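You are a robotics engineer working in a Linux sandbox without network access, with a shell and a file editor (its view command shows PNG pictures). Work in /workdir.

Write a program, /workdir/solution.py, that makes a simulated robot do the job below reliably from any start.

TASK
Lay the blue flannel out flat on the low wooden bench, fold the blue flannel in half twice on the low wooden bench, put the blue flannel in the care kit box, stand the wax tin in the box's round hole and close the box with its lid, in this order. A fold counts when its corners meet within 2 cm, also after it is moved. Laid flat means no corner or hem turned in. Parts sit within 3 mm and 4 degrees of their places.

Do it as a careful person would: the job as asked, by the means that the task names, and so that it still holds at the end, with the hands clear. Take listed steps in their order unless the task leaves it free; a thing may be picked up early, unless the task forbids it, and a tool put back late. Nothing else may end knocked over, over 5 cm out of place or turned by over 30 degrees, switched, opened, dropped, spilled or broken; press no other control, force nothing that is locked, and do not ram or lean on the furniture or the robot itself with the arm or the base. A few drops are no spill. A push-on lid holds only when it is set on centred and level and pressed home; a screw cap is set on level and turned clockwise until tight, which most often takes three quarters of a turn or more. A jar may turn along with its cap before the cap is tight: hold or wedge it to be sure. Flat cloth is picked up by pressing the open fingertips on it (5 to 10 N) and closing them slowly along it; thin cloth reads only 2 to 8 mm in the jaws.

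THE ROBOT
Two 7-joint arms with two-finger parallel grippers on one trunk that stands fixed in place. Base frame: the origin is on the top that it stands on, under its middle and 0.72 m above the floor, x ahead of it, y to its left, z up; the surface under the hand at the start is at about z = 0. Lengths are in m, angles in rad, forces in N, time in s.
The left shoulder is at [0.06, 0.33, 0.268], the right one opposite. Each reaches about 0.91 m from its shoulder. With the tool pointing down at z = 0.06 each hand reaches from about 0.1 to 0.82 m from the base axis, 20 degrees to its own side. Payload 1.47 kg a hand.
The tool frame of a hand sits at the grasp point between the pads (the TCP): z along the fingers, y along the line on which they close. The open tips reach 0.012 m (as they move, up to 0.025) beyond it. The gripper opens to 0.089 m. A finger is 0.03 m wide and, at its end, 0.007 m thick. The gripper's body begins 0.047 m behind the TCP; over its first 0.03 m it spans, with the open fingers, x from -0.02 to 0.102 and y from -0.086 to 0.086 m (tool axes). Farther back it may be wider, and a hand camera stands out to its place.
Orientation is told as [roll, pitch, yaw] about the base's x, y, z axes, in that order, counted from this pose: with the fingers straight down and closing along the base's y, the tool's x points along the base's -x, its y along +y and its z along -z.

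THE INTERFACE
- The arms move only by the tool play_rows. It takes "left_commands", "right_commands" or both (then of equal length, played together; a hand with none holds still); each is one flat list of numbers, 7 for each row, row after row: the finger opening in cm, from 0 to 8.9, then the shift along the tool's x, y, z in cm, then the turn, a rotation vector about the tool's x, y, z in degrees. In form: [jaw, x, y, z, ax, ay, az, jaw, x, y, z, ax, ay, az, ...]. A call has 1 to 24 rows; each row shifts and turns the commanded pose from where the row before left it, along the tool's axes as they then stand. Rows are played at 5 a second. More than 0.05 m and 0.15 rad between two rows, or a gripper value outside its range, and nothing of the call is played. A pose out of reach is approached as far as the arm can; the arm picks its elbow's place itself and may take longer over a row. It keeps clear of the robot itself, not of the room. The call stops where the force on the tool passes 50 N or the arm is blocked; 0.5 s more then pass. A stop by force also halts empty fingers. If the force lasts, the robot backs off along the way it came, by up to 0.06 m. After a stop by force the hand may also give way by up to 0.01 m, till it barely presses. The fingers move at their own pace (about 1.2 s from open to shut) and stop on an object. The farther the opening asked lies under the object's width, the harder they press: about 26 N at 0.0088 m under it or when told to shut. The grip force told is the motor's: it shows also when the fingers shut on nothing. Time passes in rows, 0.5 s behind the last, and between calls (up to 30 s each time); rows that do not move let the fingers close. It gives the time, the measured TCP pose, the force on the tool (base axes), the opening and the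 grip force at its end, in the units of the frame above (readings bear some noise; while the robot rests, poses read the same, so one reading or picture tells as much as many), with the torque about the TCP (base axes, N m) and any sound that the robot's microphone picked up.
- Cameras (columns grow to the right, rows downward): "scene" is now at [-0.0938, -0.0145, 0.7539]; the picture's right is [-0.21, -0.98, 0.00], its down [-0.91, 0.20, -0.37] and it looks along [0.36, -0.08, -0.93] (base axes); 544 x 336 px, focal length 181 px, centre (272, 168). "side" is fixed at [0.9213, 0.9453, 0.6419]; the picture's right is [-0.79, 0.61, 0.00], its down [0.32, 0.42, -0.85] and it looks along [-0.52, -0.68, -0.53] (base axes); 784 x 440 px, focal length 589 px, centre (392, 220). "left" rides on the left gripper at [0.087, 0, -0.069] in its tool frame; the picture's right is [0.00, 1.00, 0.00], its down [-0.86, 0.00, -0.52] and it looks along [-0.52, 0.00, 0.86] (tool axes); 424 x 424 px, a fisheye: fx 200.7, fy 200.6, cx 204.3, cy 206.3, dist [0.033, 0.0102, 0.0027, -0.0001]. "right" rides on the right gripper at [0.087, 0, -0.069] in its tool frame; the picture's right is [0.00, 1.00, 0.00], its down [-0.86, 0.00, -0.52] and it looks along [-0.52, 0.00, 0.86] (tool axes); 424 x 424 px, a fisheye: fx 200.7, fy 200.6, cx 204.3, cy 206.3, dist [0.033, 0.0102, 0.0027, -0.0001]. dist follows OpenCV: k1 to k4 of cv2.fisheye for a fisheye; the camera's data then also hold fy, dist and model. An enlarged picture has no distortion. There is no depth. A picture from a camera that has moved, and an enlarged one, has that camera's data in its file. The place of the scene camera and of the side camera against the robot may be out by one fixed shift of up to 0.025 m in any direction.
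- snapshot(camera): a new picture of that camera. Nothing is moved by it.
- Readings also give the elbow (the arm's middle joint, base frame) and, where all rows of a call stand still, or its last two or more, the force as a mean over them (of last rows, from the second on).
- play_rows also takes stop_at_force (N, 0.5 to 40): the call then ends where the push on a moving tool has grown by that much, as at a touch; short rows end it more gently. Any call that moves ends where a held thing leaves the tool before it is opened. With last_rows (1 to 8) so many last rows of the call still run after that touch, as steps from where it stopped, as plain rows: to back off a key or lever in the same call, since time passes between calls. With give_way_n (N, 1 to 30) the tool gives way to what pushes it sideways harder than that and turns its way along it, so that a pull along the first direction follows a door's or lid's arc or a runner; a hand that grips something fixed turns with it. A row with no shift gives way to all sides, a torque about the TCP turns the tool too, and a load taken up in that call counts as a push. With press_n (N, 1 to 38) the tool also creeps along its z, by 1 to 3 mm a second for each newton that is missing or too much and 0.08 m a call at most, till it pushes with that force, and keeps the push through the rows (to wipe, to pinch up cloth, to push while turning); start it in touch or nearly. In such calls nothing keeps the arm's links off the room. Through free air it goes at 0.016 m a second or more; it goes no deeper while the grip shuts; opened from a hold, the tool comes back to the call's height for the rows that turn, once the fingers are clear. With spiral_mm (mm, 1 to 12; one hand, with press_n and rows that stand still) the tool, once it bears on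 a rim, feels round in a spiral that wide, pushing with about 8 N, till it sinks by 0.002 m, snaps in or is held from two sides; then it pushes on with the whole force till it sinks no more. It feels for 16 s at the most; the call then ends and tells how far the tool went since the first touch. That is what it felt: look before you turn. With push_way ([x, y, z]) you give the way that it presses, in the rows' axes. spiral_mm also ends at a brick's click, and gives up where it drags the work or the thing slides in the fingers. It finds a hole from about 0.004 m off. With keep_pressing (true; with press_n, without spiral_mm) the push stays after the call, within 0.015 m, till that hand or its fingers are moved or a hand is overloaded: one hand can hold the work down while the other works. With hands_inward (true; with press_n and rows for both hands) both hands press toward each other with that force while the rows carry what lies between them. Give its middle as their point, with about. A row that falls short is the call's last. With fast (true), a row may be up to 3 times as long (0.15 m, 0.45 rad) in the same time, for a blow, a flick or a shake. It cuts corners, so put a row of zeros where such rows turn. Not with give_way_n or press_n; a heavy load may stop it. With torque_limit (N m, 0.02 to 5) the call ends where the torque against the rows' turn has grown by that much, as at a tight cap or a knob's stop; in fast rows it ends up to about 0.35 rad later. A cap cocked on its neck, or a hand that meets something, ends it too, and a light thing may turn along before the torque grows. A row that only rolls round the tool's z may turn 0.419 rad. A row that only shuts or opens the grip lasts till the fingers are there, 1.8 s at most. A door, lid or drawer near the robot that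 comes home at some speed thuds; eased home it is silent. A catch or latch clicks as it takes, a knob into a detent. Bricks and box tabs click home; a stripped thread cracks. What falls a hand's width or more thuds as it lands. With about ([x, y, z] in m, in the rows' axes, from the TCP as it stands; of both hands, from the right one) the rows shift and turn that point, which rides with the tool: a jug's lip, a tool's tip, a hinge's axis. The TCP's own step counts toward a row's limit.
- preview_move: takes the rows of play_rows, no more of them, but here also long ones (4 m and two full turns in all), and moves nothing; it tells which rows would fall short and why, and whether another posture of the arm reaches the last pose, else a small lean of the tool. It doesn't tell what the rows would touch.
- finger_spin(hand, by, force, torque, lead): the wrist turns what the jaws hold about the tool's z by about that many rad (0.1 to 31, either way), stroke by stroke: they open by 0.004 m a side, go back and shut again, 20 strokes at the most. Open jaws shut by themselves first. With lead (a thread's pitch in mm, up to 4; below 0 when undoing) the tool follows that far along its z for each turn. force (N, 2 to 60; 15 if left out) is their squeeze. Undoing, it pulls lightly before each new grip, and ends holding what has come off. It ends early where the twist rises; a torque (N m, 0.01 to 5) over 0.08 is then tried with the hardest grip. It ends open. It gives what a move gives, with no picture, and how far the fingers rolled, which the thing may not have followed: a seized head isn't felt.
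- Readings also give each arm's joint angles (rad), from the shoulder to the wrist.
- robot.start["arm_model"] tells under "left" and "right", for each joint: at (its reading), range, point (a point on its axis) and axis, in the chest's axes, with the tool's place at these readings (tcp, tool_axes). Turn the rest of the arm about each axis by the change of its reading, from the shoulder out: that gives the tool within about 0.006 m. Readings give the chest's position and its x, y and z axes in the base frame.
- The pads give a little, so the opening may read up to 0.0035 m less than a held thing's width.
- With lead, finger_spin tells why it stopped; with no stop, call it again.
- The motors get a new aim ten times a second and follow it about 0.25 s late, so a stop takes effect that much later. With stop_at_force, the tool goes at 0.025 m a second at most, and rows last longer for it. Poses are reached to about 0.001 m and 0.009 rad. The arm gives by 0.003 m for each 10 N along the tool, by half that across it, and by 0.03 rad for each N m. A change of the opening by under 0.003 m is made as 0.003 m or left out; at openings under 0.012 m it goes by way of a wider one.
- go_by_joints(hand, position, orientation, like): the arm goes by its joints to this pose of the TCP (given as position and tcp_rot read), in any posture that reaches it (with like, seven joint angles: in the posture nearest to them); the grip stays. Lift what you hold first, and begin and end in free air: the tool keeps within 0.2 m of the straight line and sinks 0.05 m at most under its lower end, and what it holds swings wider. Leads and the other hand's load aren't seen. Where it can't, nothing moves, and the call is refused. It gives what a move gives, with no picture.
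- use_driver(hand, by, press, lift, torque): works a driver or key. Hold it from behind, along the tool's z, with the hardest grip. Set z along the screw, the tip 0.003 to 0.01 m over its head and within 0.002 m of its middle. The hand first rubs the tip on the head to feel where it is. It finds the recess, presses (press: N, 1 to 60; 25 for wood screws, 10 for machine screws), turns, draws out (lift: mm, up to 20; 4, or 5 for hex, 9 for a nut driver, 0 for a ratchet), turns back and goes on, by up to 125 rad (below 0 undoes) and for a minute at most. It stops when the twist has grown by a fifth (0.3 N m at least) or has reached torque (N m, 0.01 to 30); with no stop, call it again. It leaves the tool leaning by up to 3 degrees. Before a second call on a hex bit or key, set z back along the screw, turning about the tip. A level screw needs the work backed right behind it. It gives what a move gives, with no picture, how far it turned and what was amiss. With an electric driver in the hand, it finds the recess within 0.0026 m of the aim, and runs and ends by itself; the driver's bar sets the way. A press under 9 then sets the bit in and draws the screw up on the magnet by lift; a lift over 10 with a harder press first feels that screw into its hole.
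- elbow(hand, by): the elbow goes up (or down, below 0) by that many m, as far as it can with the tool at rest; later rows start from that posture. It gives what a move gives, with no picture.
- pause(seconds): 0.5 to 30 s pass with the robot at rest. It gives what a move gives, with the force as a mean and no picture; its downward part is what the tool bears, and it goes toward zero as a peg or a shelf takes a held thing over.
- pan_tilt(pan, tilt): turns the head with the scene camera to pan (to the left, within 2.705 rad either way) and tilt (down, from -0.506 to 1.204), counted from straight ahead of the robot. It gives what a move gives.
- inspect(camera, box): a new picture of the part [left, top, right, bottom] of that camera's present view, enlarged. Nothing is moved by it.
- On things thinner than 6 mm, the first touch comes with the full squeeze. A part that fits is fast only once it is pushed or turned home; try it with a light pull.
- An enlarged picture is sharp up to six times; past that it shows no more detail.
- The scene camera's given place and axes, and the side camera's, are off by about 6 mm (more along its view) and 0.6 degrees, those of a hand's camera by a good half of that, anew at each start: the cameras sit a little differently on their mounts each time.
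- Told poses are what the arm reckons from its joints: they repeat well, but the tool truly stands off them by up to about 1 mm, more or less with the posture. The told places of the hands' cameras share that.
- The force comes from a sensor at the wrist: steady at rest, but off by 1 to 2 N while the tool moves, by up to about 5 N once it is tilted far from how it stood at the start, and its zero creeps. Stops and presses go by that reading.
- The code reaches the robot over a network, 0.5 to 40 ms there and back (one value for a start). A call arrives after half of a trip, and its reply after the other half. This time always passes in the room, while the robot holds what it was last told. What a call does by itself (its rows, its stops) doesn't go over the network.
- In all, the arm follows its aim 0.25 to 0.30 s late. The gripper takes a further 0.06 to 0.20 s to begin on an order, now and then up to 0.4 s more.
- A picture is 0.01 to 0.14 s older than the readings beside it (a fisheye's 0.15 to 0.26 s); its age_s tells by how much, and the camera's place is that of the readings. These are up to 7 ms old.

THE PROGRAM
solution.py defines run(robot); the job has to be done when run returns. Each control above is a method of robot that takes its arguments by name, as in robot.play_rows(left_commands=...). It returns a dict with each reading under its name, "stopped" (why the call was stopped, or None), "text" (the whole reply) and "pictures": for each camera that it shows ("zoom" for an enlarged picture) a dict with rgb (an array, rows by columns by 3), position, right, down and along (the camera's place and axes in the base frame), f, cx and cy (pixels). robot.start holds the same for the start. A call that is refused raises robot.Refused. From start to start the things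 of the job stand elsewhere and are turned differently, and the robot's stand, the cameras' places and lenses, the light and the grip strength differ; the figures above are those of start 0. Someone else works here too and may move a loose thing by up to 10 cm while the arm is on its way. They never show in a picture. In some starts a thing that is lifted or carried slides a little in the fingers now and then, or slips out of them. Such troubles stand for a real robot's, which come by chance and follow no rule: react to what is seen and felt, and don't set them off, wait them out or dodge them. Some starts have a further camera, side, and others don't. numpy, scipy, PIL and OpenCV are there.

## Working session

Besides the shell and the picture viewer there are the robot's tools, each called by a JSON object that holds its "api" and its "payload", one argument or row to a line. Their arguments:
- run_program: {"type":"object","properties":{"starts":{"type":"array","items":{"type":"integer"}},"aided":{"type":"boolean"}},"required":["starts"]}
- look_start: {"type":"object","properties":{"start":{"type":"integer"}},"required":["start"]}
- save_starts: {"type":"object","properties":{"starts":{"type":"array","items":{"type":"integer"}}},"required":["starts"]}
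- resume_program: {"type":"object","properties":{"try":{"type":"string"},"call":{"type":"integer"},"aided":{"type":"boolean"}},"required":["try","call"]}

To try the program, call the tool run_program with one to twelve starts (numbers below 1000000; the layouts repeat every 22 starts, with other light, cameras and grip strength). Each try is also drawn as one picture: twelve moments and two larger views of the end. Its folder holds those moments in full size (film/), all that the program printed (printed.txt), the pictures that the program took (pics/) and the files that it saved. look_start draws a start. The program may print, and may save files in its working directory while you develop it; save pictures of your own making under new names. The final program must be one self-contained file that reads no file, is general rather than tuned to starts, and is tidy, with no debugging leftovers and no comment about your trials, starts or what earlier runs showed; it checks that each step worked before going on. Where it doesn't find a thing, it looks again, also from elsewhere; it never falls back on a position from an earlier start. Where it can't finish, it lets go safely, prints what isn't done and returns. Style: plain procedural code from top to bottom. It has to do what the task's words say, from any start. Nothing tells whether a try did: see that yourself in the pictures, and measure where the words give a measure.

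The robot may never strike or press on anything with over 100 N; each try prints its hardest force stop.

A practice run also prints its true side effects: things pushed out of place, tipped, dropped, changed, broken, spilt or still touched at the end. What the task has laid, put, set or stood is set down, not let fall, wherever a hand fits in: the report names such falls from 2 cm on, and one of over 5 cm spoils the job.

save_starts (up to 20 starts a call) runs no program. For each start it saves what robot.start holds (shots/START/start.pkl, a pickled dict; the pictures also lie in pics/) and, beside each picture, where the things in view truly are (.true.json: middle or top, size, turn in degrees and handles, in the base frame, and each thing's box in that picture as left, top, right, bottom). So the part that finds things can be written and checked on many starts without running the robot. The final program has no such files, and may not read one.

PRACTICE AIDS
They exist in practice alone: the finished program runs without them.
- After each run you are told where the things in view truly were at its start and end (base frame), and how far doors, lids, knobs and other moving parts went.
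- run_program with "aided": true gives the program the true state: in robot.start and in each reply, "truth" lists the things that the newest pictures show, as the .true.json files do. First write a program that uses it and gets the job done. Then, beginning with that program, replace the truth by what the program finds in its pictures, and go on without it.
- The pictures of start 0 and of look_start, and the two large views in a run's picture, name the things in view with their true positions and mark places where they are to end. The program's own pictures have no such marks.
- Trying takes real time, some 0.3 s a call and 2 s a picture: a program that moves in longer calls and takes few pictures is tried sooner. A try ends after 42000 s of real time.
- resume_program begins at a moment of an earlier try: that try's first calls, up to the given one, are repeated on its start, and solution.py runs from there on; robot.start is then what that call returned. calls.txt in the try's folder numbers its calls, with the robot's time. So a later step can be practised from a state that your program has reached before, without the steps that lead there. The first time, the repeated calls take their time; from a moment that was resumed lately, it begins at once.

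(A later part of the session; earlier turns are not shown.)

```bash
cd /workdir && cat src/find.py src/rigid.py src/rigidact.py
```

```text
# ---------------------------------------------------------------- looking for things

SWEEPS = ([(0.69, 0.27), (0.47, 0.05), (0.25, -0.17)], [(0.3, 0.45), (0.55, -0.05), (0.22, 0.02)])
MIDDLE = np.array([0.45, 0.05])


def sweep(k):
    """Pictures of the whole bench, from high up."""
    TAG[0] = "sweep"
    return [look_down(xy, 0.42, -2.4, ahead=0.04) for xy in SWEEPS[k % 2]]


def guess(name, pics, centre, half):
    """A thing's place in these pictures, or None. The lid may lie on the bench, on the box or against it."""
    rough, fit, heights = {"box": (rough_box, fit_box, [RIM]), "lid": (rough_lid, fit_lid, [LID_TOP, LID_SEATED, 0.03]),
                           "tin": (rough_tin, fit_tin, [TIN_TOP])}[name]
    best, most = None, -1.0
    for z in heights:
        place = rough(pics, centre, half, z)
        if place is not None:
            place, share = fit(pics, place)
            best, most = (place, share) if share > most else (best, most)
        if most > 0.7:
            break
    return best, most


def search(name, pics=None):
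    """The rough place of a thing, wherever on the bench it is."""
    for k in range(4):
        pics = pics or sweep(k)
        if name == "flannel":
            views = [view for view in (cloth_view(pic, pic["position"], 0.45) for pic in pics) if view]
            place = max(views, key=lambda view: view["area"] * (1 + view["whole"]))["centre"] if views else None
        else:
            place = guess(name, pics, MIDDLE, 0.55)[0]
        if place is not None:
            return place
        pics = None
    raise Trouble("the %s is nowhere to be seen" % name)


def locate(name, yaw=None):
    """Measures the box, the lid or the tin from above; returns that picture."""
    for k in range(5):
        TAG[0] = name
        pic = look_down(AT[name], 0.22 if name == "tin" else 0.33, yaw, aside=(0, 0, 0.03, -0.03, 0)[k])
        place, share = guess(name, [pic], AT[name], 0.3)
        if place is None or (k == 2 and share < 0.4):
            AT[name] = search(name)
            continue
        moved, AT[name] = np.linalg.norm(place[:2] - AT[name][:2]), place
        check(name, place, share)
        if moved < 0.03 and share > (0.5 if k < 3 else 0.25):
            return pic
    raise Trouble("could not measure the " + name)


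def margin_round(outline, margin):
    out = outline - outline.mean(0)
    return np.c_[outline + margin * out / np.linalg.norm(out, axis=1)[:, None], np.zeros(len(out))]


def see_flannel(height):
    """A view of the whole flannel from above, from an enlarged picture if that shows it whole."""
    for _ in range(5):
        TAG[0] = "flannel"
        z = 0.012 if "box" in AT and point_gaps(AT["flannel"], footprint("box")) < 0 else 0.002
        view = cloth_view(look_down(AT["flannel"], height), AT["flannel"], z=z)
        if view is None:
            AT["flannel"] = search("flannel")
            continue
        AT["flannel"] = (view["outline"].min(0) + view["outline"].max(0)) / 2
        if view["whole"]:
            TAG[0] = "zoom"
            close = cloth_view(enlarged(view["pic"], margin_round(view["outline"], 0.02)), AT["flannel"], z=z)
            return close if close and close["whole"] else view
        height = min(height + 0.06, 0.45)
    raise Trouble("could not see the whole flannel")


def circle(hand, outline, enlarge=True):
    """Plain and enlarged pictures of what lies within an outline, from up to four sides."""
    centre, radius = cv2.minEnclosingCircle(outline.astype(np.float32))
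    centre, height = np.array(centre), np.clip(2 * radius + 0.05, 0.28, 0.4)
    turns = angle_of(centre - SHOULDER[hand]) - 1.0 - 0.95 * np.arange(4)
    plain, close = [], []
    for yaw, ahead, aside, higher in zip(turns, (0.07, 0.04, 0.03, 0.08), (0.06, -0.06, 0.06, -0.06), (0.04, 0, 0, 0.04)):
        p = look_pose(hand, centre, height + higher, yaw, ahead, aside)
        if holds(other(hand)) and route_gap([(hand, p)]) < 0.015:
            continue
        TAG[0] = "survey"
        plain.append(look_from(hand, p))
        TAG[0] = "close"
        if enlarge:
            close.append(enlarged(plain[-1], margin_round(outline, 0.02)))
    if not MOUNT[hand].any():
        calibrate(hand, ROBOT["bench pictures"] + plain, centre)
        ROBOT["bench pictures"] += plain
    return plain, close


def corners_around(hand, outline):
    """The likely corners of the flannel within an outline, and the flannel's own outline."""
    plain, close = ([view for view in (cloth_view(pic, outline.mean(0), 0.32) for pic in pics) if view] for pics in circle(hand, outline))
    if not plain:
        raise Trouble("the flannel is not where it was")
    corners = likely_corners(close)
    note_corners(corners)
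    return corners, max(plain, key=lambda view: view["area"] * (1 + view["whole"]))["outline"]


def find_things(pics):
    for name in ("box", "lid", "tin"):
        AT[name] = search(name, pics)
        check(name, AT[name], 1)


def survey():
    """Finds all four things, and how the left camera sits on its hand."""
    pics = sweep(0)
    learn_bench(pics)
    ROBOT["bench pictures"] = list(pics)
    AT["flannel"] = search("flannel", pics)
    for k in range(3):
        circle("left", rectangle(AT["flannel"] + 0.1 * np.sign(k) * heading(2.5 * k), 0, (0.2, 0.2)), enlarge=False)
        if MOUNT["left"].any():
            return find_things(pics)
    raise Trouble("could not find how the camera sits on the hand")

# ---------------------------------------------------------------- seeing the box, the lid and the tin
# A place is [x, y, yaw, z, tilt about its x, tilt about its y]. The box's own y points to the end with the round hole.

BOX = np.array([0.212, 0.282])   # the lid has the same outline
RIM, WALL, INSERT, FLOOR = 0.044, 0.006, 0.010, 0.005
HOLE = np.array([0.0, 0.104, INSERT - RIM])
LID_TOP, LID_SEATED = 0.010, 0.048
TIN_RADIUS, TIN_TOP, HOLE_RADIUS = 0.026, 0.031, 0.027
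MAST_RADIUS = 0.07               # of the foot of the mast that carries the robot's head
YELLOW, BLUISH = np.array([-1.0, 2.0, -1.0]), np.array([-1.0, 0.0, 1.0])
MAPLE = YELLOW + [0, 0.25, 0]
BENCH = np.zeros(3)              # the logarithm of the bench's colour


def learn_bench(pics):
    colours = []
    for pic in pics:
        image, valid, _ = top_view(pic, pic["position"], 0.25, 0.0, 0.005)
        colours.append(np.log(image[valid] + 3))
    colours = np.vstack(colours)
    level = colours.mean(1, keepdims=True)
    BENCH[:] = np.median(colours - level, 0) + np.median(level)


def mosaic(pics, centre, half, z, cell):
    """The colours of a plane against the bench's, each cell from the picture that sees it most steeply."""
    best, colour = 0.0, 0.0
    for pic in pics:
        image, valid, points = top_view(pic, centre, half, z, cell)
        valid &= segment_gap(pic["position"][:2], points[..., :2], np.zeros(2), np.zeros(2)) > MAST_RADIUS
        steep = valid / np.linalg.norm(points - pic["position"], axis=-1)
        colour = np.where((steep > best)[..., None], np.log(cv2.GaussianBlur(image, (0, 0), 0.7) + 3) - BENCH, colour)
        best = np.maximum(best, steep)
    return colour.astype(np.float32), points


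def ramp(value, low, high):
    return np.clip((value - low) / (high - low), 0, 1).astype(np.float32)


def mean_over(grid, patch):
    return cv2.filter2D(grid.astype(np.float32), -1, (patch / patch.sum()).astype(np.float32), borderType=cv2.BORDER_CONSTANT)


def patch_axes(half, cell, yaw):
    steps = np.arange(-round(half / cell), round(half / cell) + 1) * cell
    xy = np.stack(np.meshgrid(steps, steps, indexing="ij"), -1)
    return xy @ heading(yaw), xy @ left_of(heading(yaw))


def stands_out(value, u, v, out, band):
    """By how much the value inside an outline passes the one outside it, on nearly all sides. out: the distance from the outline."""
    sector = np.floor(np.arctan2(v, u) / (np.pi / 4)) % 8
    steps = np.sort([mean_over(value, (sector == k) & (out > -band) & (out < 0)) - mean_over(value, (sector == k) & (out > 0) & (out < band))
                     for k in range(8)], 0)
    return np.maximum(np.minimum(steps[:7].mean(0), 2 * steps[2]), 0)


def best_of(scores, points, yaws, z, least):
    k, i, j = np.unravel_index(np.argmax(scores), np.shape(scores))
    log("rough", points[i, j], scores[k][i, j])
    return np.r_[points[i, j, :2], yaws[k], z, 0, 0] if scores[k][i, j] > least else None


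def rough_lid(pics, centre, half, z):
    """A maple rectangle with a brass knob in its middle."""
    colour, points = mosaic(pics, centre, half, z, 0.005)
    brass = ramp(colour @ YELLOW, 0.35, 0.6) * ramp(colour[..., 0], -0.9, -0.5)
    knob = cv2.dilate(cv2.blur(brass, (2, 2)), np.ones((11, 11)))
    yaws, scores = np.radians(np.arange(0, 180, 5)), []
    for yaw in yaws:
        u, v = patch_axes(0.21, 0.005, yaw)
        out = np.maximum(np.abs(u) - BOX[0] / 2, np.abs(v) - BOX[1] / 2)
        scores.append(stands_out(np.clip(colour @ MAPLE, -0.3, 0.5), u, v, out, 0.02) * (0.3 + 0.7 * knob))
    return best_of(scores, points, yaws, z, 0.08)


def lining(colour):
    """How far a colour is the green of the felt or the blue of the flannel."""
    return ramp(colour[..., 1] - colour[..., 0], 0.17, 0.27)


def rough_box(pics, centre, half, z):
    """A square of green felt, or of flannel, with a strip of maple along one side."""
    colour, points = mosaic(pics, centre, half, z / 3, 0.005)
    felt = lining(colour)
    wood = ramp(colour @ MAPLE, 0.0, 0.2) * (1 - felt)
    yaws, scores = np.radians(np.arange(0, 360, 5)), []
    for yaw in yaws:
        u, v = patch_axes(0.21, 0.005, yaw)
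        out = np.maximum(np.abs(u), np.abs(v + 0.035)) - 0.1
        square = mean_over(felt, out < 0) - mean_over(felt, (out > 0) & (out < 0.025))
        scores.append(np.maximum(square, 0) * np.sqrt(mean_over(wood, (np.abs(u) < 0.1) & (np.abs(v - 0.1) < 0.035)).clip(0, 1)))
    return best_of(scores, points, yaws, z, 0.3)


def rough_tin(pics, centre, half, z):
    """A disc of bare metal, which is less brown than the wood around it."""
    colour, points = mosaic(pics, centre, half, z, 0.002)
    u, v = patch_axes(0.04, 0.002, 0)
    out = np.hypot(u, v) - TIN_RADIUS
    bare = ramp(mean_over(lining(colour), out < -0.004), 0.5, 0.25)
    return best_of([stands_out(np.clip(colour @ BLUISH, -0.4, 0.4), u, v, out, 0.01) * bare], points, [0], z, 0.09)


def placed(place, local):
    """Points given in a thing's own axes, in the base frame."""
    turn = Rot.from_euler("z", place[2]) * Rot.from_rotvec([place[4], place[5], 0])
    return np.asarray(local, float) @ turn.as_matrix().T + place[[0, 1, 3]]


def rectangle_edges(size):
    """Points along the sides of a rectangle, and their outward normals."""
    points, normals = [], []
    for normal in ([1, 0], [0, 1], [-1, 0], [0, -1]):
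        way = left_of(np.array(normal))
        reach = np.abs(way) @ size / 2 - 0.012
        for along in np.linspace(-reach, reach, 22):
            points.append([*(normal * size / 2 + along * way), 0])
            normals.append([*normal, 0])
    return np.array(points), np.array(normals, float)


def circle_edges(radius):
    normals = np.c_[heading(np.linspace(0, 2 * np.pi, 40, endpoint=False)).T, np.zeros(40)]
    return radius * normals, normals


def find_steps(pic, points, normals, reach, tint):
    """For each point, the pixel nearby along its normal where the tint falls most sharply."""
    along = np.arange(-reach - 0.004, reach + 0.004, 0.0004)
    across = np.cross(normals, [0, 0, 1])[:, None, None] * np.linspace(-0.002, 0.002, 3)[:, None]
    uv = project(pic, points[:, None, None] + normals[:, None, None] * along[:, None, None] + across)
    colours = np.stack([map_coordinates(pic["rgb"][..., c].astype(float), [uv[..., 1], uv[..., 0]], order=1).mean(2) for c in range(3)], -1)
    step = -gaussian_filter1d(np.log(colours + 3) @ tint, min(1.5 + 300 * reach, 4.0), axis=1, order=1)
    top = step[:, 10:-10].argmax(1) + 10
    offsets = [along[k] + 0.0004 * np.clip(peak_offset(*row[k - 1:k + 2]), -1, 1) for row, k in zip(step, top)]
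    seen = clear_view(pic, uv[:, [10, -10], 1]).all(1)
    return project(pic, points + normals * np.array(offsets)[:, None]), seen, step.max(1) > 0.003


def fit_edges(pics, place, edges, tint, free, reaches):
    """Moves a place till the thing's edges lie where the pictures show them. edges gives their points and normals, in the
    thing's axes, for a camera's eye in those axes; the rows of free are the changes allowed. Returns the place and the share of the edges in view that agree."""
    place = np.array(place, float)
    for reach in reaches:
        local, normals, eyes, ways, in_view = [], [], [], [], 0
        for pic in pics:
            origin, eye = placed(place, [0, 0, 0]), frame(pic)[0]
            axes = placed(place, np.eye(3)) - origin
            points, outward = edges(axes @ (eye - origin))
            pixels, seen, clear = find_steps(pic, placed(place, points), outward @ axes, reach, tint)
            use, in_view = seen & clear, in_view + seen.sum()
            local, normals = local + list(points[use]), normals + list(outward[use])
            eyes, ways = eyes + [eye] * use.sum(), ways + list(rays(pic, pixels[use])[1])
        if len(local) < 15:
            return place, 0.0

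        def misfit(change):
            trial = place + change @ free
            axes = placed(trial, np.eye(3)) - placed(trial, [0, 0, 0])
            gap, way = (np.array(eyes) - placed(trial, local)) @ axes.T, np.array(ways) @ axes.T
            return ((gap - way * gap[:, 2:] / way[:, 2:]) * normals).sum(1) * 1000

        change = np.zeros(len(free))
        for scale in (400 * reach, 150 * reach + 0.3):
            change = least_squares(misfit, change, loss="cauchy", f_scale=scale, x_scale=0.01).x
        off = misfit(change)
        place += change @ free
    log("fit", place, len(off), in_view, "bias", np.median(off).round(2), "scatter", np.median(np.abs(off)).round(2))
    return place, (np.abs(off) < 2).sum() / in_view


def hollow(edges, eye, depth):
    """The edges of a hollow where its floor meets the walls that the eye sees, and along the top of the others."""
    points, normals = edges
    points[:, 2] -= depth * (((eye - points) * normals).sum(1) < 0)
    return points, normals


def box_edges(eye):
    """The dark walls against the floor inside and against the bench outside, with the normals pointing into the walls."""
    inner, outer = rectangle_edges(BOX - 2 * WALL), rectangle_edges(BOX)
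    inner = hollow(inner, eye, RIM - np.where(inner[0][:, 1] > 0.068, INSERT, FLOOR))
    outer = hollow((outer[0], -outer[1]), eye, RIM)
    return np.vstack([inner[0], outer[0]]), np.vstack([inner[1], outer[1]])


def fit_box(pics, place):
    return fit_edges(pics, place, box_edges, YELLOW, np.eye(6)[:3], (0.016, 0.007, 0.003))


def fit_lid(pics, place, free=np.eye(6)[:3]):
    return fit_edges(pics, place, lambda eye: rectangle_edges(BOX), MAPLE, free, (0.016, 0.007, 0.002))


def fit_tin(pics, place):
    return fit_edges(pics, place, lambda eye: circle_edges(TIN_RADIUS), BLUISH, np.eye(6)[:2], (0.008, 0.004, 0.002))


def fit_hole(pics, place):
    return fit_edges(pics, place, lambda eye: hollow(circle_edges(HOLE_RADIUS), eye, INSERT - FLOOR), -MAPLE, np.eye(6)[:2], (0.008, 0.004, 0.002))

# ---------------------------------------------------------------- handling the tin and the lid

def grasp(grip, least, most):
    """Comes down on a thing, shuts the left hand on it and checks its width."""
    must(move({"left": changed(grip, z=grip[2] + 0.03)}))
    must(move({"left": grip}, step=0.01, stop_at_force=8))
    must(move({"left": changed(grip, jaw=0)}, rest=2))
    note_bite(["left"])
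    if not least < width("left") < most:
        raise Trouble("the fingers missed")


def seat(goal):
    """Lowers what the left hand holds to the goal, feeling for the way in if it meets an edge. Returns how far it stays above."""
    must(move({"left": changed(goal, z=goal[2] + 0.014)}, step=0.02, rest=1))
    move({"left": changed(goal, z=goal[2] - 0.004)}, step=0.002, stop_at_force=4)
    STAT.append("touch%.1f" % (1000 * (measured("left")[2] - goal[2])))
    if measured("left")[2] > goal[2] + 0.002:
        play({"left": [measured("left")] * 3}, press_n=8, spiral_mm=5)
        STAT.append("spiral%.1f" % (1000 * (measured("left")[2] - goal[2])))
    return measured("left")[2] - goal[2]


def release():
    p = changed(measured("left"), jaw=width("left") + 0.022)
    must(move({"left": p}, rest=2))
    must(move({"left": leaned("left", changed(p, z=max(p[2] + 0.05, 0.1), toward=(0, 0)))}, step=0.02))


def height_at(xy, about, yaw, press):
    """Presses on a top with the shut fingertips and tells how high it is."""
    p = leaned("left", pose(xy, about, yaw, 0))
    travel({"left": changed(p, z=about + 0.06)})
    must(move({"left": changed(p, z=about + 0.016)}, step=0.01, jaw_step=0.02, rest=1))
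    move({"left": changed(p, z=about - 0.008)}, step=0.002, stop_at_force=3)
    top = measured("left")[2]
    if press:
        play({"left": [measured("left")] * 8}, press_n=press)
        top = min(top, measured("left")[2] + 0.0003 * press)
    STAT.append("top%.1f" % (1000 * top))
    must(move({"left": changed(p, z=about + 0.06, jaw=0.02)}, step=0.02))
    return top


def see_round(fit, pic, place):
    """Measures the tin's top or the hole in an enlarged picture."""
    TAG[0] = "round"
    return fit([enlarged(pic, placed(place, circle_edges(0.045)[0]))], place)


def hole_place():
    centre = placed(AT["box"], HOLE)
    return np.r_[centre[:2], 0, centre[2], 0, 0]


def place_tin():
    """Tells whether the tin stands in the hole; if not, carries it there, low over the bench."""
    end_yaw = best_turn("left", pose(AT["box"], 0.1, AT["box"][2] + np.pi / 2, 0), 2 * np.pi)[3]
    locate("box", end_yaw)
    hole, outward = hole_place(), left_of(heading(AT["box"][2]))
    end_yaw += wrap(angle_of(outward) - end_yaw)
    boxed = point_gaps(AT["tin"][:2], footprint("box")) < 0.03
    yaw = end_yaw if boxed else within_turn("left", AT["tin"][:2], end_yaw + wrap(angle_of(-AT["tin"][:2]) - end_yaw))
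    pic = locate("tin", yaw)
    boxed, top = point_gaps(AT["tin"][:2], footprint("box")) < 0, TIN_TOP
    tin, share = see_round(fit_tin, pic, AT["tin"] + [0, 0, 0, FLOOR * boxed, 0, 0])
    check("tin", tin, share)
    tin = tin if share > 0.5 else AT["tin"]
    if boxed:
        top = height_at(tin, TIN_TOP + FLOOR, end_yaw, 0)
        STAT.append("tin off%.1f" % (1000 * np.linalg.norm(tin[:2] - hole[:2])))
        if top < TIN_TOP + FLOOR + 0.0018 and np.linalg.norm(tin[:2] - hole[:2]) < 0.005:
            return True
    grip = pose(tin, top - 0.018, yaw, 0.078)
    must(move({"left": changed(grip, z=0.08)}))
    grasp(grip, 0.046, 0.056)
    ready = pose(hole[:2] + 0.087 * outward, 0.03, end_yaw, 0)
    if boxed:
        path = [changed(grip, z=0.075, jaw=0), changed(ready, z=0.075)]
    else:
        along = heading(AT["box"][2]) * np.clip((tin[:2] - ready[:2]) @ heading(AT["box"][2]), -0.19, 0.19)
        path = [changed(grip, z=0.035, jaw=0), changed(ready, xy=ready[:2] + along)]
    AT["tin"][:2] = (tin[:2] + ready[:2]) / 2
    must(move({"left": path + [ready]}, step=0.03, rest=1))
    AT["tin"][:2] = ready[:2]
    TAG[0] = "tin held"
    hole, share = see_round(fit_hole, picture("left"), hole)
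    log("hole", hole, share, hole_place())
    if share < 0.6:
        raise Trouble("the hole is not where it was")
    goal = leaned("left", pose(hole, TIN_TOP + FLOOR - 0.018, end_yaw, 0))
    must(move({"left": [changed(ready, z=0.072), changed(goal, z=0.072)]}, step=0.025))
    AT["tin"][:2] = hole[:2]
    seat(goal)
    release()
    return False


def lid_turns():
    """The hand's yaws at the lid and at the box, with the lid's short side along the hand's x."""
    options = []
    for k, m in product(range(-4, 3), range(-4, 3)):
        path = [pose(AT["lid"], 0.1, AT["lid"][2] + k * np.pi, 0), pose(AT["box"], 0.1, AT["box"][2] + m * np.pi, 0)]
        options.append((10 * min(wrist_room("left", path), 0.9) - abs(path[1][3] - path[0][3]), path[0][3], path[1][3]))
    return max(options)[1:]


def see_lid():
    """Measures the lid from two places, with its height and its tilt. Returns the hand's yaw at the lid."""
    pic = locate("lid", lid_turns()[0])
    TAG[0] = "lid close"
    yaw = lid_turns()[0]
    near = look_from("left", leaned("left", pose(AT["lid"], AT["lid"][3] + 0.11, yaw, OPEN)))
    lid, share = fit_lid([pic, near], AT["lid"], np.eye(6))
    check("lid", lid, share)
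    if share < 0.5:
        raise Trouble("the lid is not where it was")
    AT["lid"] = lid
    return lid_turns()[0]


def place_lid():
    """Tells whether the lid sits on the box; if not, sets it on, or else down in front of the box for a new start."""
    if point_gaps(AT["lid"][:2], footprint("box")) > 0.05:
        locate("box", lid_turns()[1])
    yaw, lid = see_lid(), AT["lid"].copy()
    end_yaw, on_bench = lid_turns()[1], lid[3] < LID_TOP + 0.005
    STAT.append("lid z%.1f t%.1f" % (1000 * lid[3], np.degrees(np.hypot(*lid[4:]))))
    if abs(lid[3] - LID_SEATED) < 0.008 and np.hypot(*lid[4:]) < 0.05:
        spot = lid[:2] + 0.04 * unit(SHOULDER["left"] - lid[:2])
        if height_at(spot, LID_SEATED, angle_of(lid[:2] - spot) - np.pi / 2, 12) < LID_SEATED + 0.0018:
            return True
    grip = leaned("left", pose(placed(lid, [0, 0, 0.005]), max(lid[3], LID_TOP) + 0.005 if not on_bench else LID_TOP + 0.005, yaw, 0.06))
    must(move({"left": changed(grip, z=grip[2] + 0.06)}))
    grasp(grip, 0.012, 0.028)
    toward = heading(AT["box"][2]) * np.sign(heading(AT["box"][2]) @ AT["box"][:2])
    ready = pose(AT["box"][:2] - 0.27 * toward, 0.035, end_yaw, 0)
    goal = leaned("left", pose(AT["box"], LID_SEATED + 0.005, end_yaw, 0))
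    if on_bench:
        AT["lid"][:2] = (lid[:2] + ready[:2]) / 2
        must(move({"left": [changed(grip, z=0.035, jaw=0), ready]}, step=0.025, turn=0.08, rest=1))
        AT["lid"][:3] = [*ready[:2], end_yaw]
        TAG[0] = "lid held"
        pic, hand = picture("left"), measured("left")
        held, share = fit_lid([pic], np.r_[hand[:2], hand[3], hand[2] - 0.005, 0, 0], np.vstack([np.r_[heading(hand[3]), 0, 0, 0, 0], np.eye(6)[2:5]]))
        check("lid", held, share)
        off = held[:2] - hand[:2]
        STAT.append("held x%.1f z%.1f a%.1f s%.2f" % (off @ heading(hand[3]) * 1000, (held[3] - hand[2] + 0.005) * 1000, np.degrees(held[2] - hand[3]), share))
        if share < 0.75 or held[3] < hand[2] - 0.009 or np.linalg.norm(off) > 0.005:
            raise Trouble("the lid has slid in the fingers")
        goal = changed(goal, xy=goal[:2] - off, yaw=end_yaw - held[2] + hand[3])
        must(move({"left": [changed(ready, z=0.09), changed(goal, z=0.09)]}, step=0.03))
        if seat(goal) < 0.0035:
            AT["lid"] = np.r_[AT["box"][:3], LID_SEATED, 0, 0]
            release()
            return False
    must(move({"left": [changed(measured("left"), z=0.095), changed(ready, z=0.095), ready]}, step=0.025))
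    AT["lid"] = np.r_[ready[:2], end_yaw, LID_TOP, 0, 0]
    free_hands()
    return False


def persist(step, what):
    """Repeats a step till it finds its work done."""
    for _ in range(V["tries"]):
        try:
            if step():
                return
        except Trouble as trouble:
            note_trouble(trouble)
            free_hands()
    raise Trouble(what)
```

View /workdir/start0/pics/000_side.png

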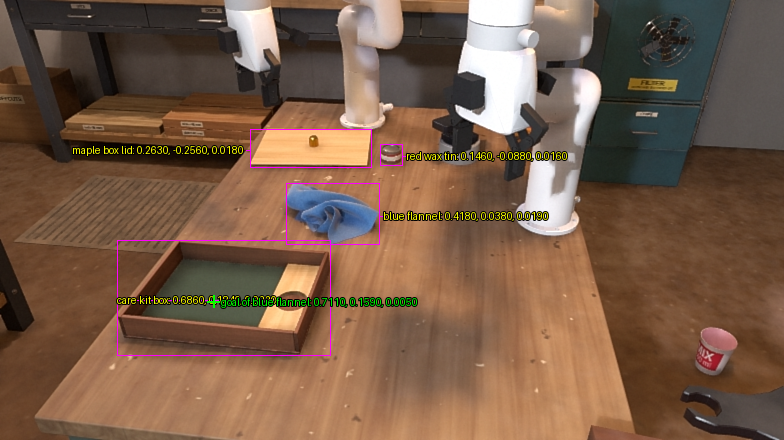

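```bash
cd /workdir && for d in $(ls -d runs/028_start* | sort -V); do echo "== $d"; grep -A40 STAT $d/log.txt | cut -c1-330; done
```

```text
== runs/028_start0
[ 539.7  4346] STAT @22
 
 28s sNone a0.29 [ 60 109] o0.28 z56: pair(l2* rx)drag169 l3.8 pair(l2* r3)drag0 r2.9 span270 
 112s sNone a0.92 [255 285 286 293] o0.91 z23: hem255 
 135s s0 a1.00 [284 289 289 296] o0.99 z13: tip0.00 l2.9/r2.9 l2.9/r2.9 
 173s s1 a0.53 [ 5 28] o0.51 z15: tip0.55 l3.2/r3.8 l3.2/r3.8 
 217s sNone a0.31 [61] o0.30 z24: shake l8.3 
 251s sNone a0.19 [96] o0.19 z35: pair(lx rx*)drag233 r7.0 pair(l2 rx*)drag0 l6.1 slip pair(lx* rx)drag0 r3.2 span285 
 389s sNone a0.40 [16 57] o0.39 z29: shake l2.6 !! the flannel would not lie as it should @414
 l50.9 touch8.1 spiral4.7 top37.2 tin off4.6 @472
 lid z10.5 t0.7 l24.0 held x0.2 z-0.3 a0.2 s1.00 touch2.0 spiral-3.8 lid z48.3 t0.0 top48.4 @537

== runs/028_start1
[ 797.5  4903] STAT @26
 
 31s sNone a0.30 [102 116] o0.29 z60: pair(l2* r3)drag81 l2.6 pair(l2* r3)drag0 r2.9 span270 
 108s sNone a0.99 [281 286 289 292] o0.98 z10: hem282 
 128s s0 a1.01 [289 291 293 294] o0.98 z10: tip0.35 l2.9/r2.9 l2.9/r2.9 
 170s s1 a0.53 [7 8] o0.52 z12: tip0.44 !! stopped in row 2 (right hand): the held thing left the tool;  
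 221s sNone a0.43 [ 7 13] o0.42 z38: shake l2.6 
 250s sNone a0.33 [70 82] o0.33 z31: pair(lx* rx)drag112 l3.5 pair(lx* r3)drag0 r0.0 pair(lx* rx)drag0 r5.8 span220 
 355s sNone a0.33 [35 72] o0.32 z31: shake l4.5 
 381s sNone a0.38 [88 96] o0.37 z29: pair(l0* rx)drag42 l3.5 pair(lx* rx)drag0 r2.9 span238 !! the flannel would not lie as it should @455
 l51.8 touch8.8 spiral1.1 top36.6 tin off5.7 l51.5 touch10.2 spiral1.5 top36.5 tin off5.4 l49.9 touch10.8 spiral5.4 top43.3 tin off2.7 l49.9 touch8.2 spiral0.3 top36.4 tin off6.2 l49.9 touch11.5 spiral4.6 !! tin @664
 lid z11.4 t0.5 l24.0 held x0.0 z-0.0 a0.0 s0.00 !! the lid has slid in the fingers lid z13.4 t0.7 l24.0 held x0.0 z-0.0 a0.0 s0.00 !! the lid has slid in the fingers lid z13.3 t0.7 l24.0 held x0.0 z-0.0 a0.0 s0.00 !! the lid has slid in the fingers lid z45.6 t15.4 l0.0 !! the fingers missed lid z38.4 t10.9 l0.0 !! the fingers m

== runs/028_start2
[ 523.1  4005] STAT @24
 
 30s sNone a0.28 [ 89 100] o0.28 z64: pair(lx r3*)drag365 r5.9 pair(l1 rx*)drag0 l2.8 span285 
 128s sNone a0.40 [117 126 208 224] o0.39 z38: shake l2.4 
 156s sNone a0.41 [ 73 108] o0.40 z37: pair(l1* rx)drag84 l9.5 pair(lx* r2)drag0 r2.8 span264 
 233s sNone a0.69 [131 250 257 286] o0.68 z35: pair(lx* r3)drag0 l3.5 r2.1 span275 
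 290s sNone a0.73 [182 246 268 287] o0.72 z32: pair(lx r3*)drag0 r3.8 l2.4 span285 
 359s sNone a0.69 [130 248 279 285] o0.67 z21: pair(l1* r2)drag0 l2.8 r7.3 span270 !! the flannel would not lie as it should @420
 refused !! the left hand was stopped on its way: the left hand fell short refused !! the left hand was stopped on its way: the left hand fell short refused !! the left hand was stopped on its way: the left hand fell short refused !! the left hand was stopped on its way: the left hand fell short refused !! the left hand was stop
 lid z11.9 t0.5 l24.1 held x1.8 z-2.5 a-0.1 s0.94 touch5.6 spiral-4.7 lid z49.0 t0.5 top47.4 @521

== runs/028_start3
[ 536.1  3522] STAT @24
 
 29s sNone a0.30 [ 97 108] o0.29 z58: pair(l2* r3)drag82 l0.0 
 60s sNone a0.32 [ 90 100] o0.31 z55: pair(l2* r3)drag72 l1.6 
 88s sNone a0.34 [93 96] o0.34 z45: pair(l2* rx)drag230 l4.8 pair(lx* r3)drag0 r11.5 span285 
 168s sNone a0.77 [126 245 283 284] o0.73 z31: pair(lx r0*)drag96 r2.4 !! no second corner can be taken 
 236s sNone a0.83 [129 280 283 287] o0.80 z32: pair(lx r3*)drag0 r2.9 l7.2 span285 
 312s sNone a0.81 [119 269 280 287] o0.78 z31: pair(lx r0*)drag56 r2.4 !! no second corner can be taken 
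 376s sNone a0.87 [177 274 283 289] o0.84 z24: pair(lx r3*)drag5 r6.5 pair(lx rx*)drag0 l2.9 span270 !! the flannel would not lie as it should @453
 refused !! the left hand was stopped on its way: the left hand fell short refused !! the left hand was stopped on its way: the left hand fell short refused !! the left hand was stopped on its way: the left hand fell short refused !! the left hand was stopped on its way: the left hand fell short refused !! the left hand was stop
 lid z12.2 t0.1 l24.0 held x0.4 z0.4 a0.1 s1.00 touch0.5 lid z49.6 t0.2 top47.4 @534

== runs/028_start4
[ 489.0  3383] STAT @22
 
 28s sNone a0.30 [101 109] o0.30 z57: pair(l2* r3)drag69 l2.3 pair(l2* r3)drag0 r2.9 span275 
 106s sNone a0.96 [266 283 286 294] o0.96 z16: hem270 
 126s sNone a1.00 [286 294 296 297] o0.99 z14: hem287 
 146s s0 a1.01 [294 294 295 297] o1.00 z6: tip0.35 l2.9/r2.9 l2.9/r2.9 
 186s s1 a0.52 [8 8] o0.52 z10: tip0.44 !! stopped in row 1 (left hand): the held thing left the tool;  
 234s sNone a0.43 [7 8] o0.43 z38: shake l5.5 
 265s sNone a0.41 [43 49] o0.40 z30: pair(lx* rx)drag134 l3.2 pair(lx* rx)drag0 r2.9 span238 
 345s sNone a0.69 [ 95 214 226 285] o0.66 z42: pair(l0* r3)drag0 l2.9 r3.2 span275 !! the flannel would not lie as it should @407
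 refused !! the left hand was stopped on its way: the left hand fell short refused !! the left hand was stopped on its way: the left hand fell short refused !! the left hand was stopped on its way: the left hand fell short refused !! the left hand was stopped on its way: the left hand fell short refused !! the left hand was stop
 lid z11.2 t0.9 l24.1 held x1.3 z0.9 a0.1 s1.00 touch-0.3 lid z49.0 t0.4 top47.4 @486

== runs/028_start5
[ 377.6  2062] STAT @23
 
 29s sNone a0.28 [ 76 111] o0.28 z54: pair(l2* r3)drag80 l2.6 pair(lx* r3)drag0 r3.2 span270 
 116s sNone a0.97 [272 283 285 288] o0.95 z16: hem274 
 138s sNone a0.99 [282 287 294 296] o0.98 z15: hem283 
 160s s0 a0.99 [290 290 296 297] o0.99 z9: tip0.35 l2.9/r2.9 l2.9/r2.9 !! the left hand fell short 
 225s s1 a0.52 [ 6 13] o0.52 z12: way)[0] for sign in (1, -1))
                                     ~~~~~^~~~~~~~~~~
TypeError: unsupported operand type(s) for *: 'int' and 'NoneType'
 @225
 refused !! the left hand was stopped on its way: the left hand fell short !! the left hand fell short refused !! the left hand was stopped on its way: the left hand fell short !! the left hand fell short refused !! the left hand was stopped on its way: the left hand fell short !! tin @330
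 lid z11.5 t0.8 l24.0 held x-0.8 z0.1 a0.0 s1.00 touch0.2 lid z48.7 t0.8 top47.6 @375

== runs/028_start6
[ 569.9  3344] STAT @24
 
 30s sNone a0.35 [ 89 111] o0.35 z52: pair(l2* rx)drag188 l3.2 pair(lx* r3)drag0 r2.7 span280 
 119s sNone a0.88 [235 288 289 292] o0.88 z22: hem234 
 138s sNone a0.99 [289 290 290 292] o0.97 z10: hem291 
 157s sNone a0.98 [284 290 293 295] o0.98 z9: pair(l1* r0)drag0 l2.7 r2.7 span275 
 223s sNone a0.97 [282 284 292 293] o0.95 z14: hem278 
 243s sNone a0.99 [287 290 292 297] o0.98 z10: hem283 
 263s s0 a0.99 [287 287 297 297] o0.98 z7: tip0.00 !! stopped in row 3 (left hand): the force on the tool changed by as much as was asked;  
 300s s0 a0.98 [287 287 297 297] o0.98 z7: tip0.00 l2.7/r2.7 l2.7/r2.7 
 335s s1 a0.51 [ 9 10] o0.51 z14: tip0.44 l4.5/r4.5 l4.5/r4.5 !! the flannel is nowhere to be seen !! the flannel would not lie as it should @428
 l0.0 !! the fingers missed l52.0 !! stopped in row 14 (left hand): the held thing left the tool;  l50.5 touch9.6 spiral0.2 top36.2 tin off3.5 @520
 lid z11.5 t0.6 l24.0 held x0.7 z1.4 a0.4 s0.94 touch0.7 lid z48.7 t0.6 top47.3 @568

== runs/028_start7
[ 518.9  3566] STAT @22
 
 28s sNone a0.28 [ 73 106] o0.28 z55: pair(l2* r3)drag88 l3.3 pair(lx* r3)drag0 r6.3 span275 
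 113s sNone a0.89 [226 284 286 291] o0.88 z22: hem229 
 138s sNone a0.99 [284 287 288 294] o0.98 z14: hem287 
 158s sNone a0.99 [283 284 285 294] o0.97 z14: pair(l2* rx)drag39 l2.3 !! no second corner can be taken 
 222s sNone a0.96 [246 273 289 295] o0.94 z27: hem246 
 243s s0 a1.00 [285 287 290 293] o0.99 z14: tip0.35 l2.6/r2.6 l2.6/r2.6 
 280s s1 a0.52 [12 21] o0.51 z15: tip0.55 l10.9/r4.3 l11.2/r4.3 
 313s sNone a0.30 [65] o0.29 z26: shake l3.3 
 342s sNone a0.31 [21 69] o0.30 z39: pair(l0* rx)drag145 l2.6 pair(lx* rx)drag0 r7.3 span285 !! the flannel would not lie as it should @419
 l51.5 touch9.3 spiral1.3 top36.5 tin off2.4 @469
 lid z11.0 t0.2 l24.1 held x1.3 z0.1 a0.1 s1.00 touch-0.4 lid z48.7 t0.6 top47.8 @517

== runs/028_start8
[ 691.0  4164] STAT @25
 
 31s sNone a0.33 [ 95 110] o0.33 z54: pair(l2* r0)drag66 l8.8 pair(lx* rx)drag0 r2.7 span285 
 112s sNone a0.45 [126 158 217 233] o0.45 z39: shake l2.4 
 147s sNone a0.46 [ 92 117] o0.45 z39: pair(lx r3*)drag183 r2.7 !! no second corner can be taken 
 225s sNone a0.45 [ 97 123 189 193] o0.45 z36: shake l5.2 
 254s sNone a0.41 [ 93 117] o0.39 z40: pair(l3* r0)drag36 l2.7 pair(l3* r0)drag0 r2.7 span264 
 336s sNone a0.93 [235 263 282 294] o0.92 z24: hem265 
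 354s sNone a0.99 [258 266 289 294] o0.97 z11: hem279 
 371s sNone a0.98 [260 263 285 295] o0.96 z10: pair(l2* rx)drag19 l2.7 !! no second corner can be taken !! the flannel would not lie as it should @435
 l50.8 !! stopped in row 12 (left hand): the held thing left the tool;  l52.0 touch9.6 spiral-0.4 top42.5 tin off4.4 l51.6 touch8.3 spiral-1.7 top43.3 tin off6.9 l50.0 touch13.8 spiral7.8 top43.3 tin off3.5 l50.4 touch12.7 spiral5.9 !! tin @626
 lid z11.5 t0.7 l24.0 held x-1.9 z-3.4 a-0.0 s1.00 touch8.6 spiral-2.6 lid z49.7 t1.1 top47.2 @688

== runs/028_start9
[ 564.5  3768] STAT @24
 
 30s sNone a0.30 [ 95 109] o0.30 z62: pair(l2* r3)drag68 l0.0 
 59s sNone a0.29 [ 95 108] o0.30 z57: pair(l2* r3)drag73 l2.3 pair(l2* rx)drag0 r7.5 slip !! stopped in row 9 (left hand): the held thing left the tool;  
 171s sNone a0.21 [106] o0.19 z52: shake l2.9 
 204s sNone a0.26 [114] o0.25 z35: pair(lx r1*)drag183 r8.7 !! no second corner can be taken 
 275s sNone a0.27 [109] o0.26 z34: shake l4.9 
 301s sNone a0.25 [43 73] o0.26 z41: pair(lx r0*)drag164 r7.2 !! no second corner can be taken 
 373s sNone a0.26 [40 80] o0.27 z37: shake l3.2 
 398s sNone a0.38 [83 83] o0.38 z39: pair(lx r3*)drag155 r3.2 !! no second corner can be taken !! the flannel would not lie as it should @466
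 l51.9 touch10.0 spiral0.0 top37.2 tin off2.2 @518
 lid z12.3 t0.2 l24.1 held x-0.2 z1.1 a-0.2 s1.00 touch0.0 lid z51.0 t0.3 top48.1 @563

== runs/028_start10
[ 611.0  3749] STAT @24
 
 29s sNone a0.33 [ 96 108] o0.32 z53: pair(l0 r3*)drag137 r2.7 pair(l0 rx*)drag0 l2.7 span270 
 120s sNone a0.99 [282 289 291 291] o0.98 z11: hem281 
 143s sNone a1.00 [288 293 293 296] o1.00 z10: hem285 
 165s s0 a1.01 [291 298 298 298] o1.00 z7: tip0.35 l2.7/r2.7 l2.7/r2.7 
 207s s1 a0.52 [4 4] o0.52 z12: tip0.55 !! stopped in row 1 (right hand): the held thing left the tool;  
 258s sNone a0.43 [4 8] o0.43 z34: shake l2.4 
 286s sNone a0.45 [53 88] o0.45 z33: pair(lx rx*)drag77 r3.2 pair(lx rx*)drag0 l2.7 span238 
 365s sNone a0.74 [150 174 232 261] o0.73 z28: pair(l2* r1)drag0 l2.7 r2.4 span280 !! the flannel would not lie as it should @422
 l51.6 touch8.6 spiral0.5 top36.3 tin off2.2 @474
 lid z11.8 t0.4 l24.0 held x0.0 z-0.0 a0.0 s0.00 !! the lid has slid in the fingers lid z12.2 t0.5 l24.0 held x0.0 z-0.0 a0.0 s0.00 !! the lid has slid in the fingers lid z12.2 t0.6 l24.0 held x0.0 z-0.0 a0.0 s0.00 !! the lid has slid in the fingers lid z12.2 t0.8 l24.0 held x0.0 z-0.0 a0.0 s0.00 !! the lid has slid in the finge

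== runs/028_start11
[ 559.8  3198] STAT @24
 
 30s sNone a0.30 [ 78 107] o0.30 z55: pair(l2* r3)drag79 l2.5 pair(lx* r3)drag0 r2.7 span250 
 108s sNone a0.96 [275 278 289 293] o0.95 z12: hem273 
 128s s0 a1.00 [289 291 292 295] o0.98 z8: tip0.35 l2.5/r2.7 l2.5/r2.7 
 166s s1 a0.52 [ 5 10] o0.52 z11: tip0.44 !! the hands have no room to fold 
 182s s1 a0.52 [ 5 10] o0.52 z11: tip0.44 !! the hands have no room to fold 
 199s s1 a0.52 [ 5 10] o0.52 z11: tip0.44 !! the hands have no room to fold 
 217s s1 a0.52 [ 5 10] o0.52 z11: shake l0.0 !! the fingers caught nothing 
 256s s1 a0.51 [3 9] o0.51 z11: pair(l2* r0)drag0 l2.7 r2.7 span280 
 326s sNone a0.97 [277 283 294 296] o0.97 z16: hem278 
 346s sNone a1.00 [290 291 295 298] o0.99 z10: hem288 
 366s s0 a1.00 [288 296 296 296] o0.99 z7: tip0.35 l2.7/r2.7 l2.7/r2.7 
 403s s1 a0.52 [ 3 10] o0.52 z11: tip0.44 !! the hands have no room to fold !! the flannel would not lie as it should @413
 l52.0 touch9.4 spiral2.4 top35.8 tin off5.5 l52.0 touch10.9 spiral1.4 top35.9 tin off2.1 @508
 lid z12.2 t0.7 l24.0 held x1.8 z2.2 a-0.2 s0.94 touch-0.7 lid z49.2 t0.2 top46.7 @557
```

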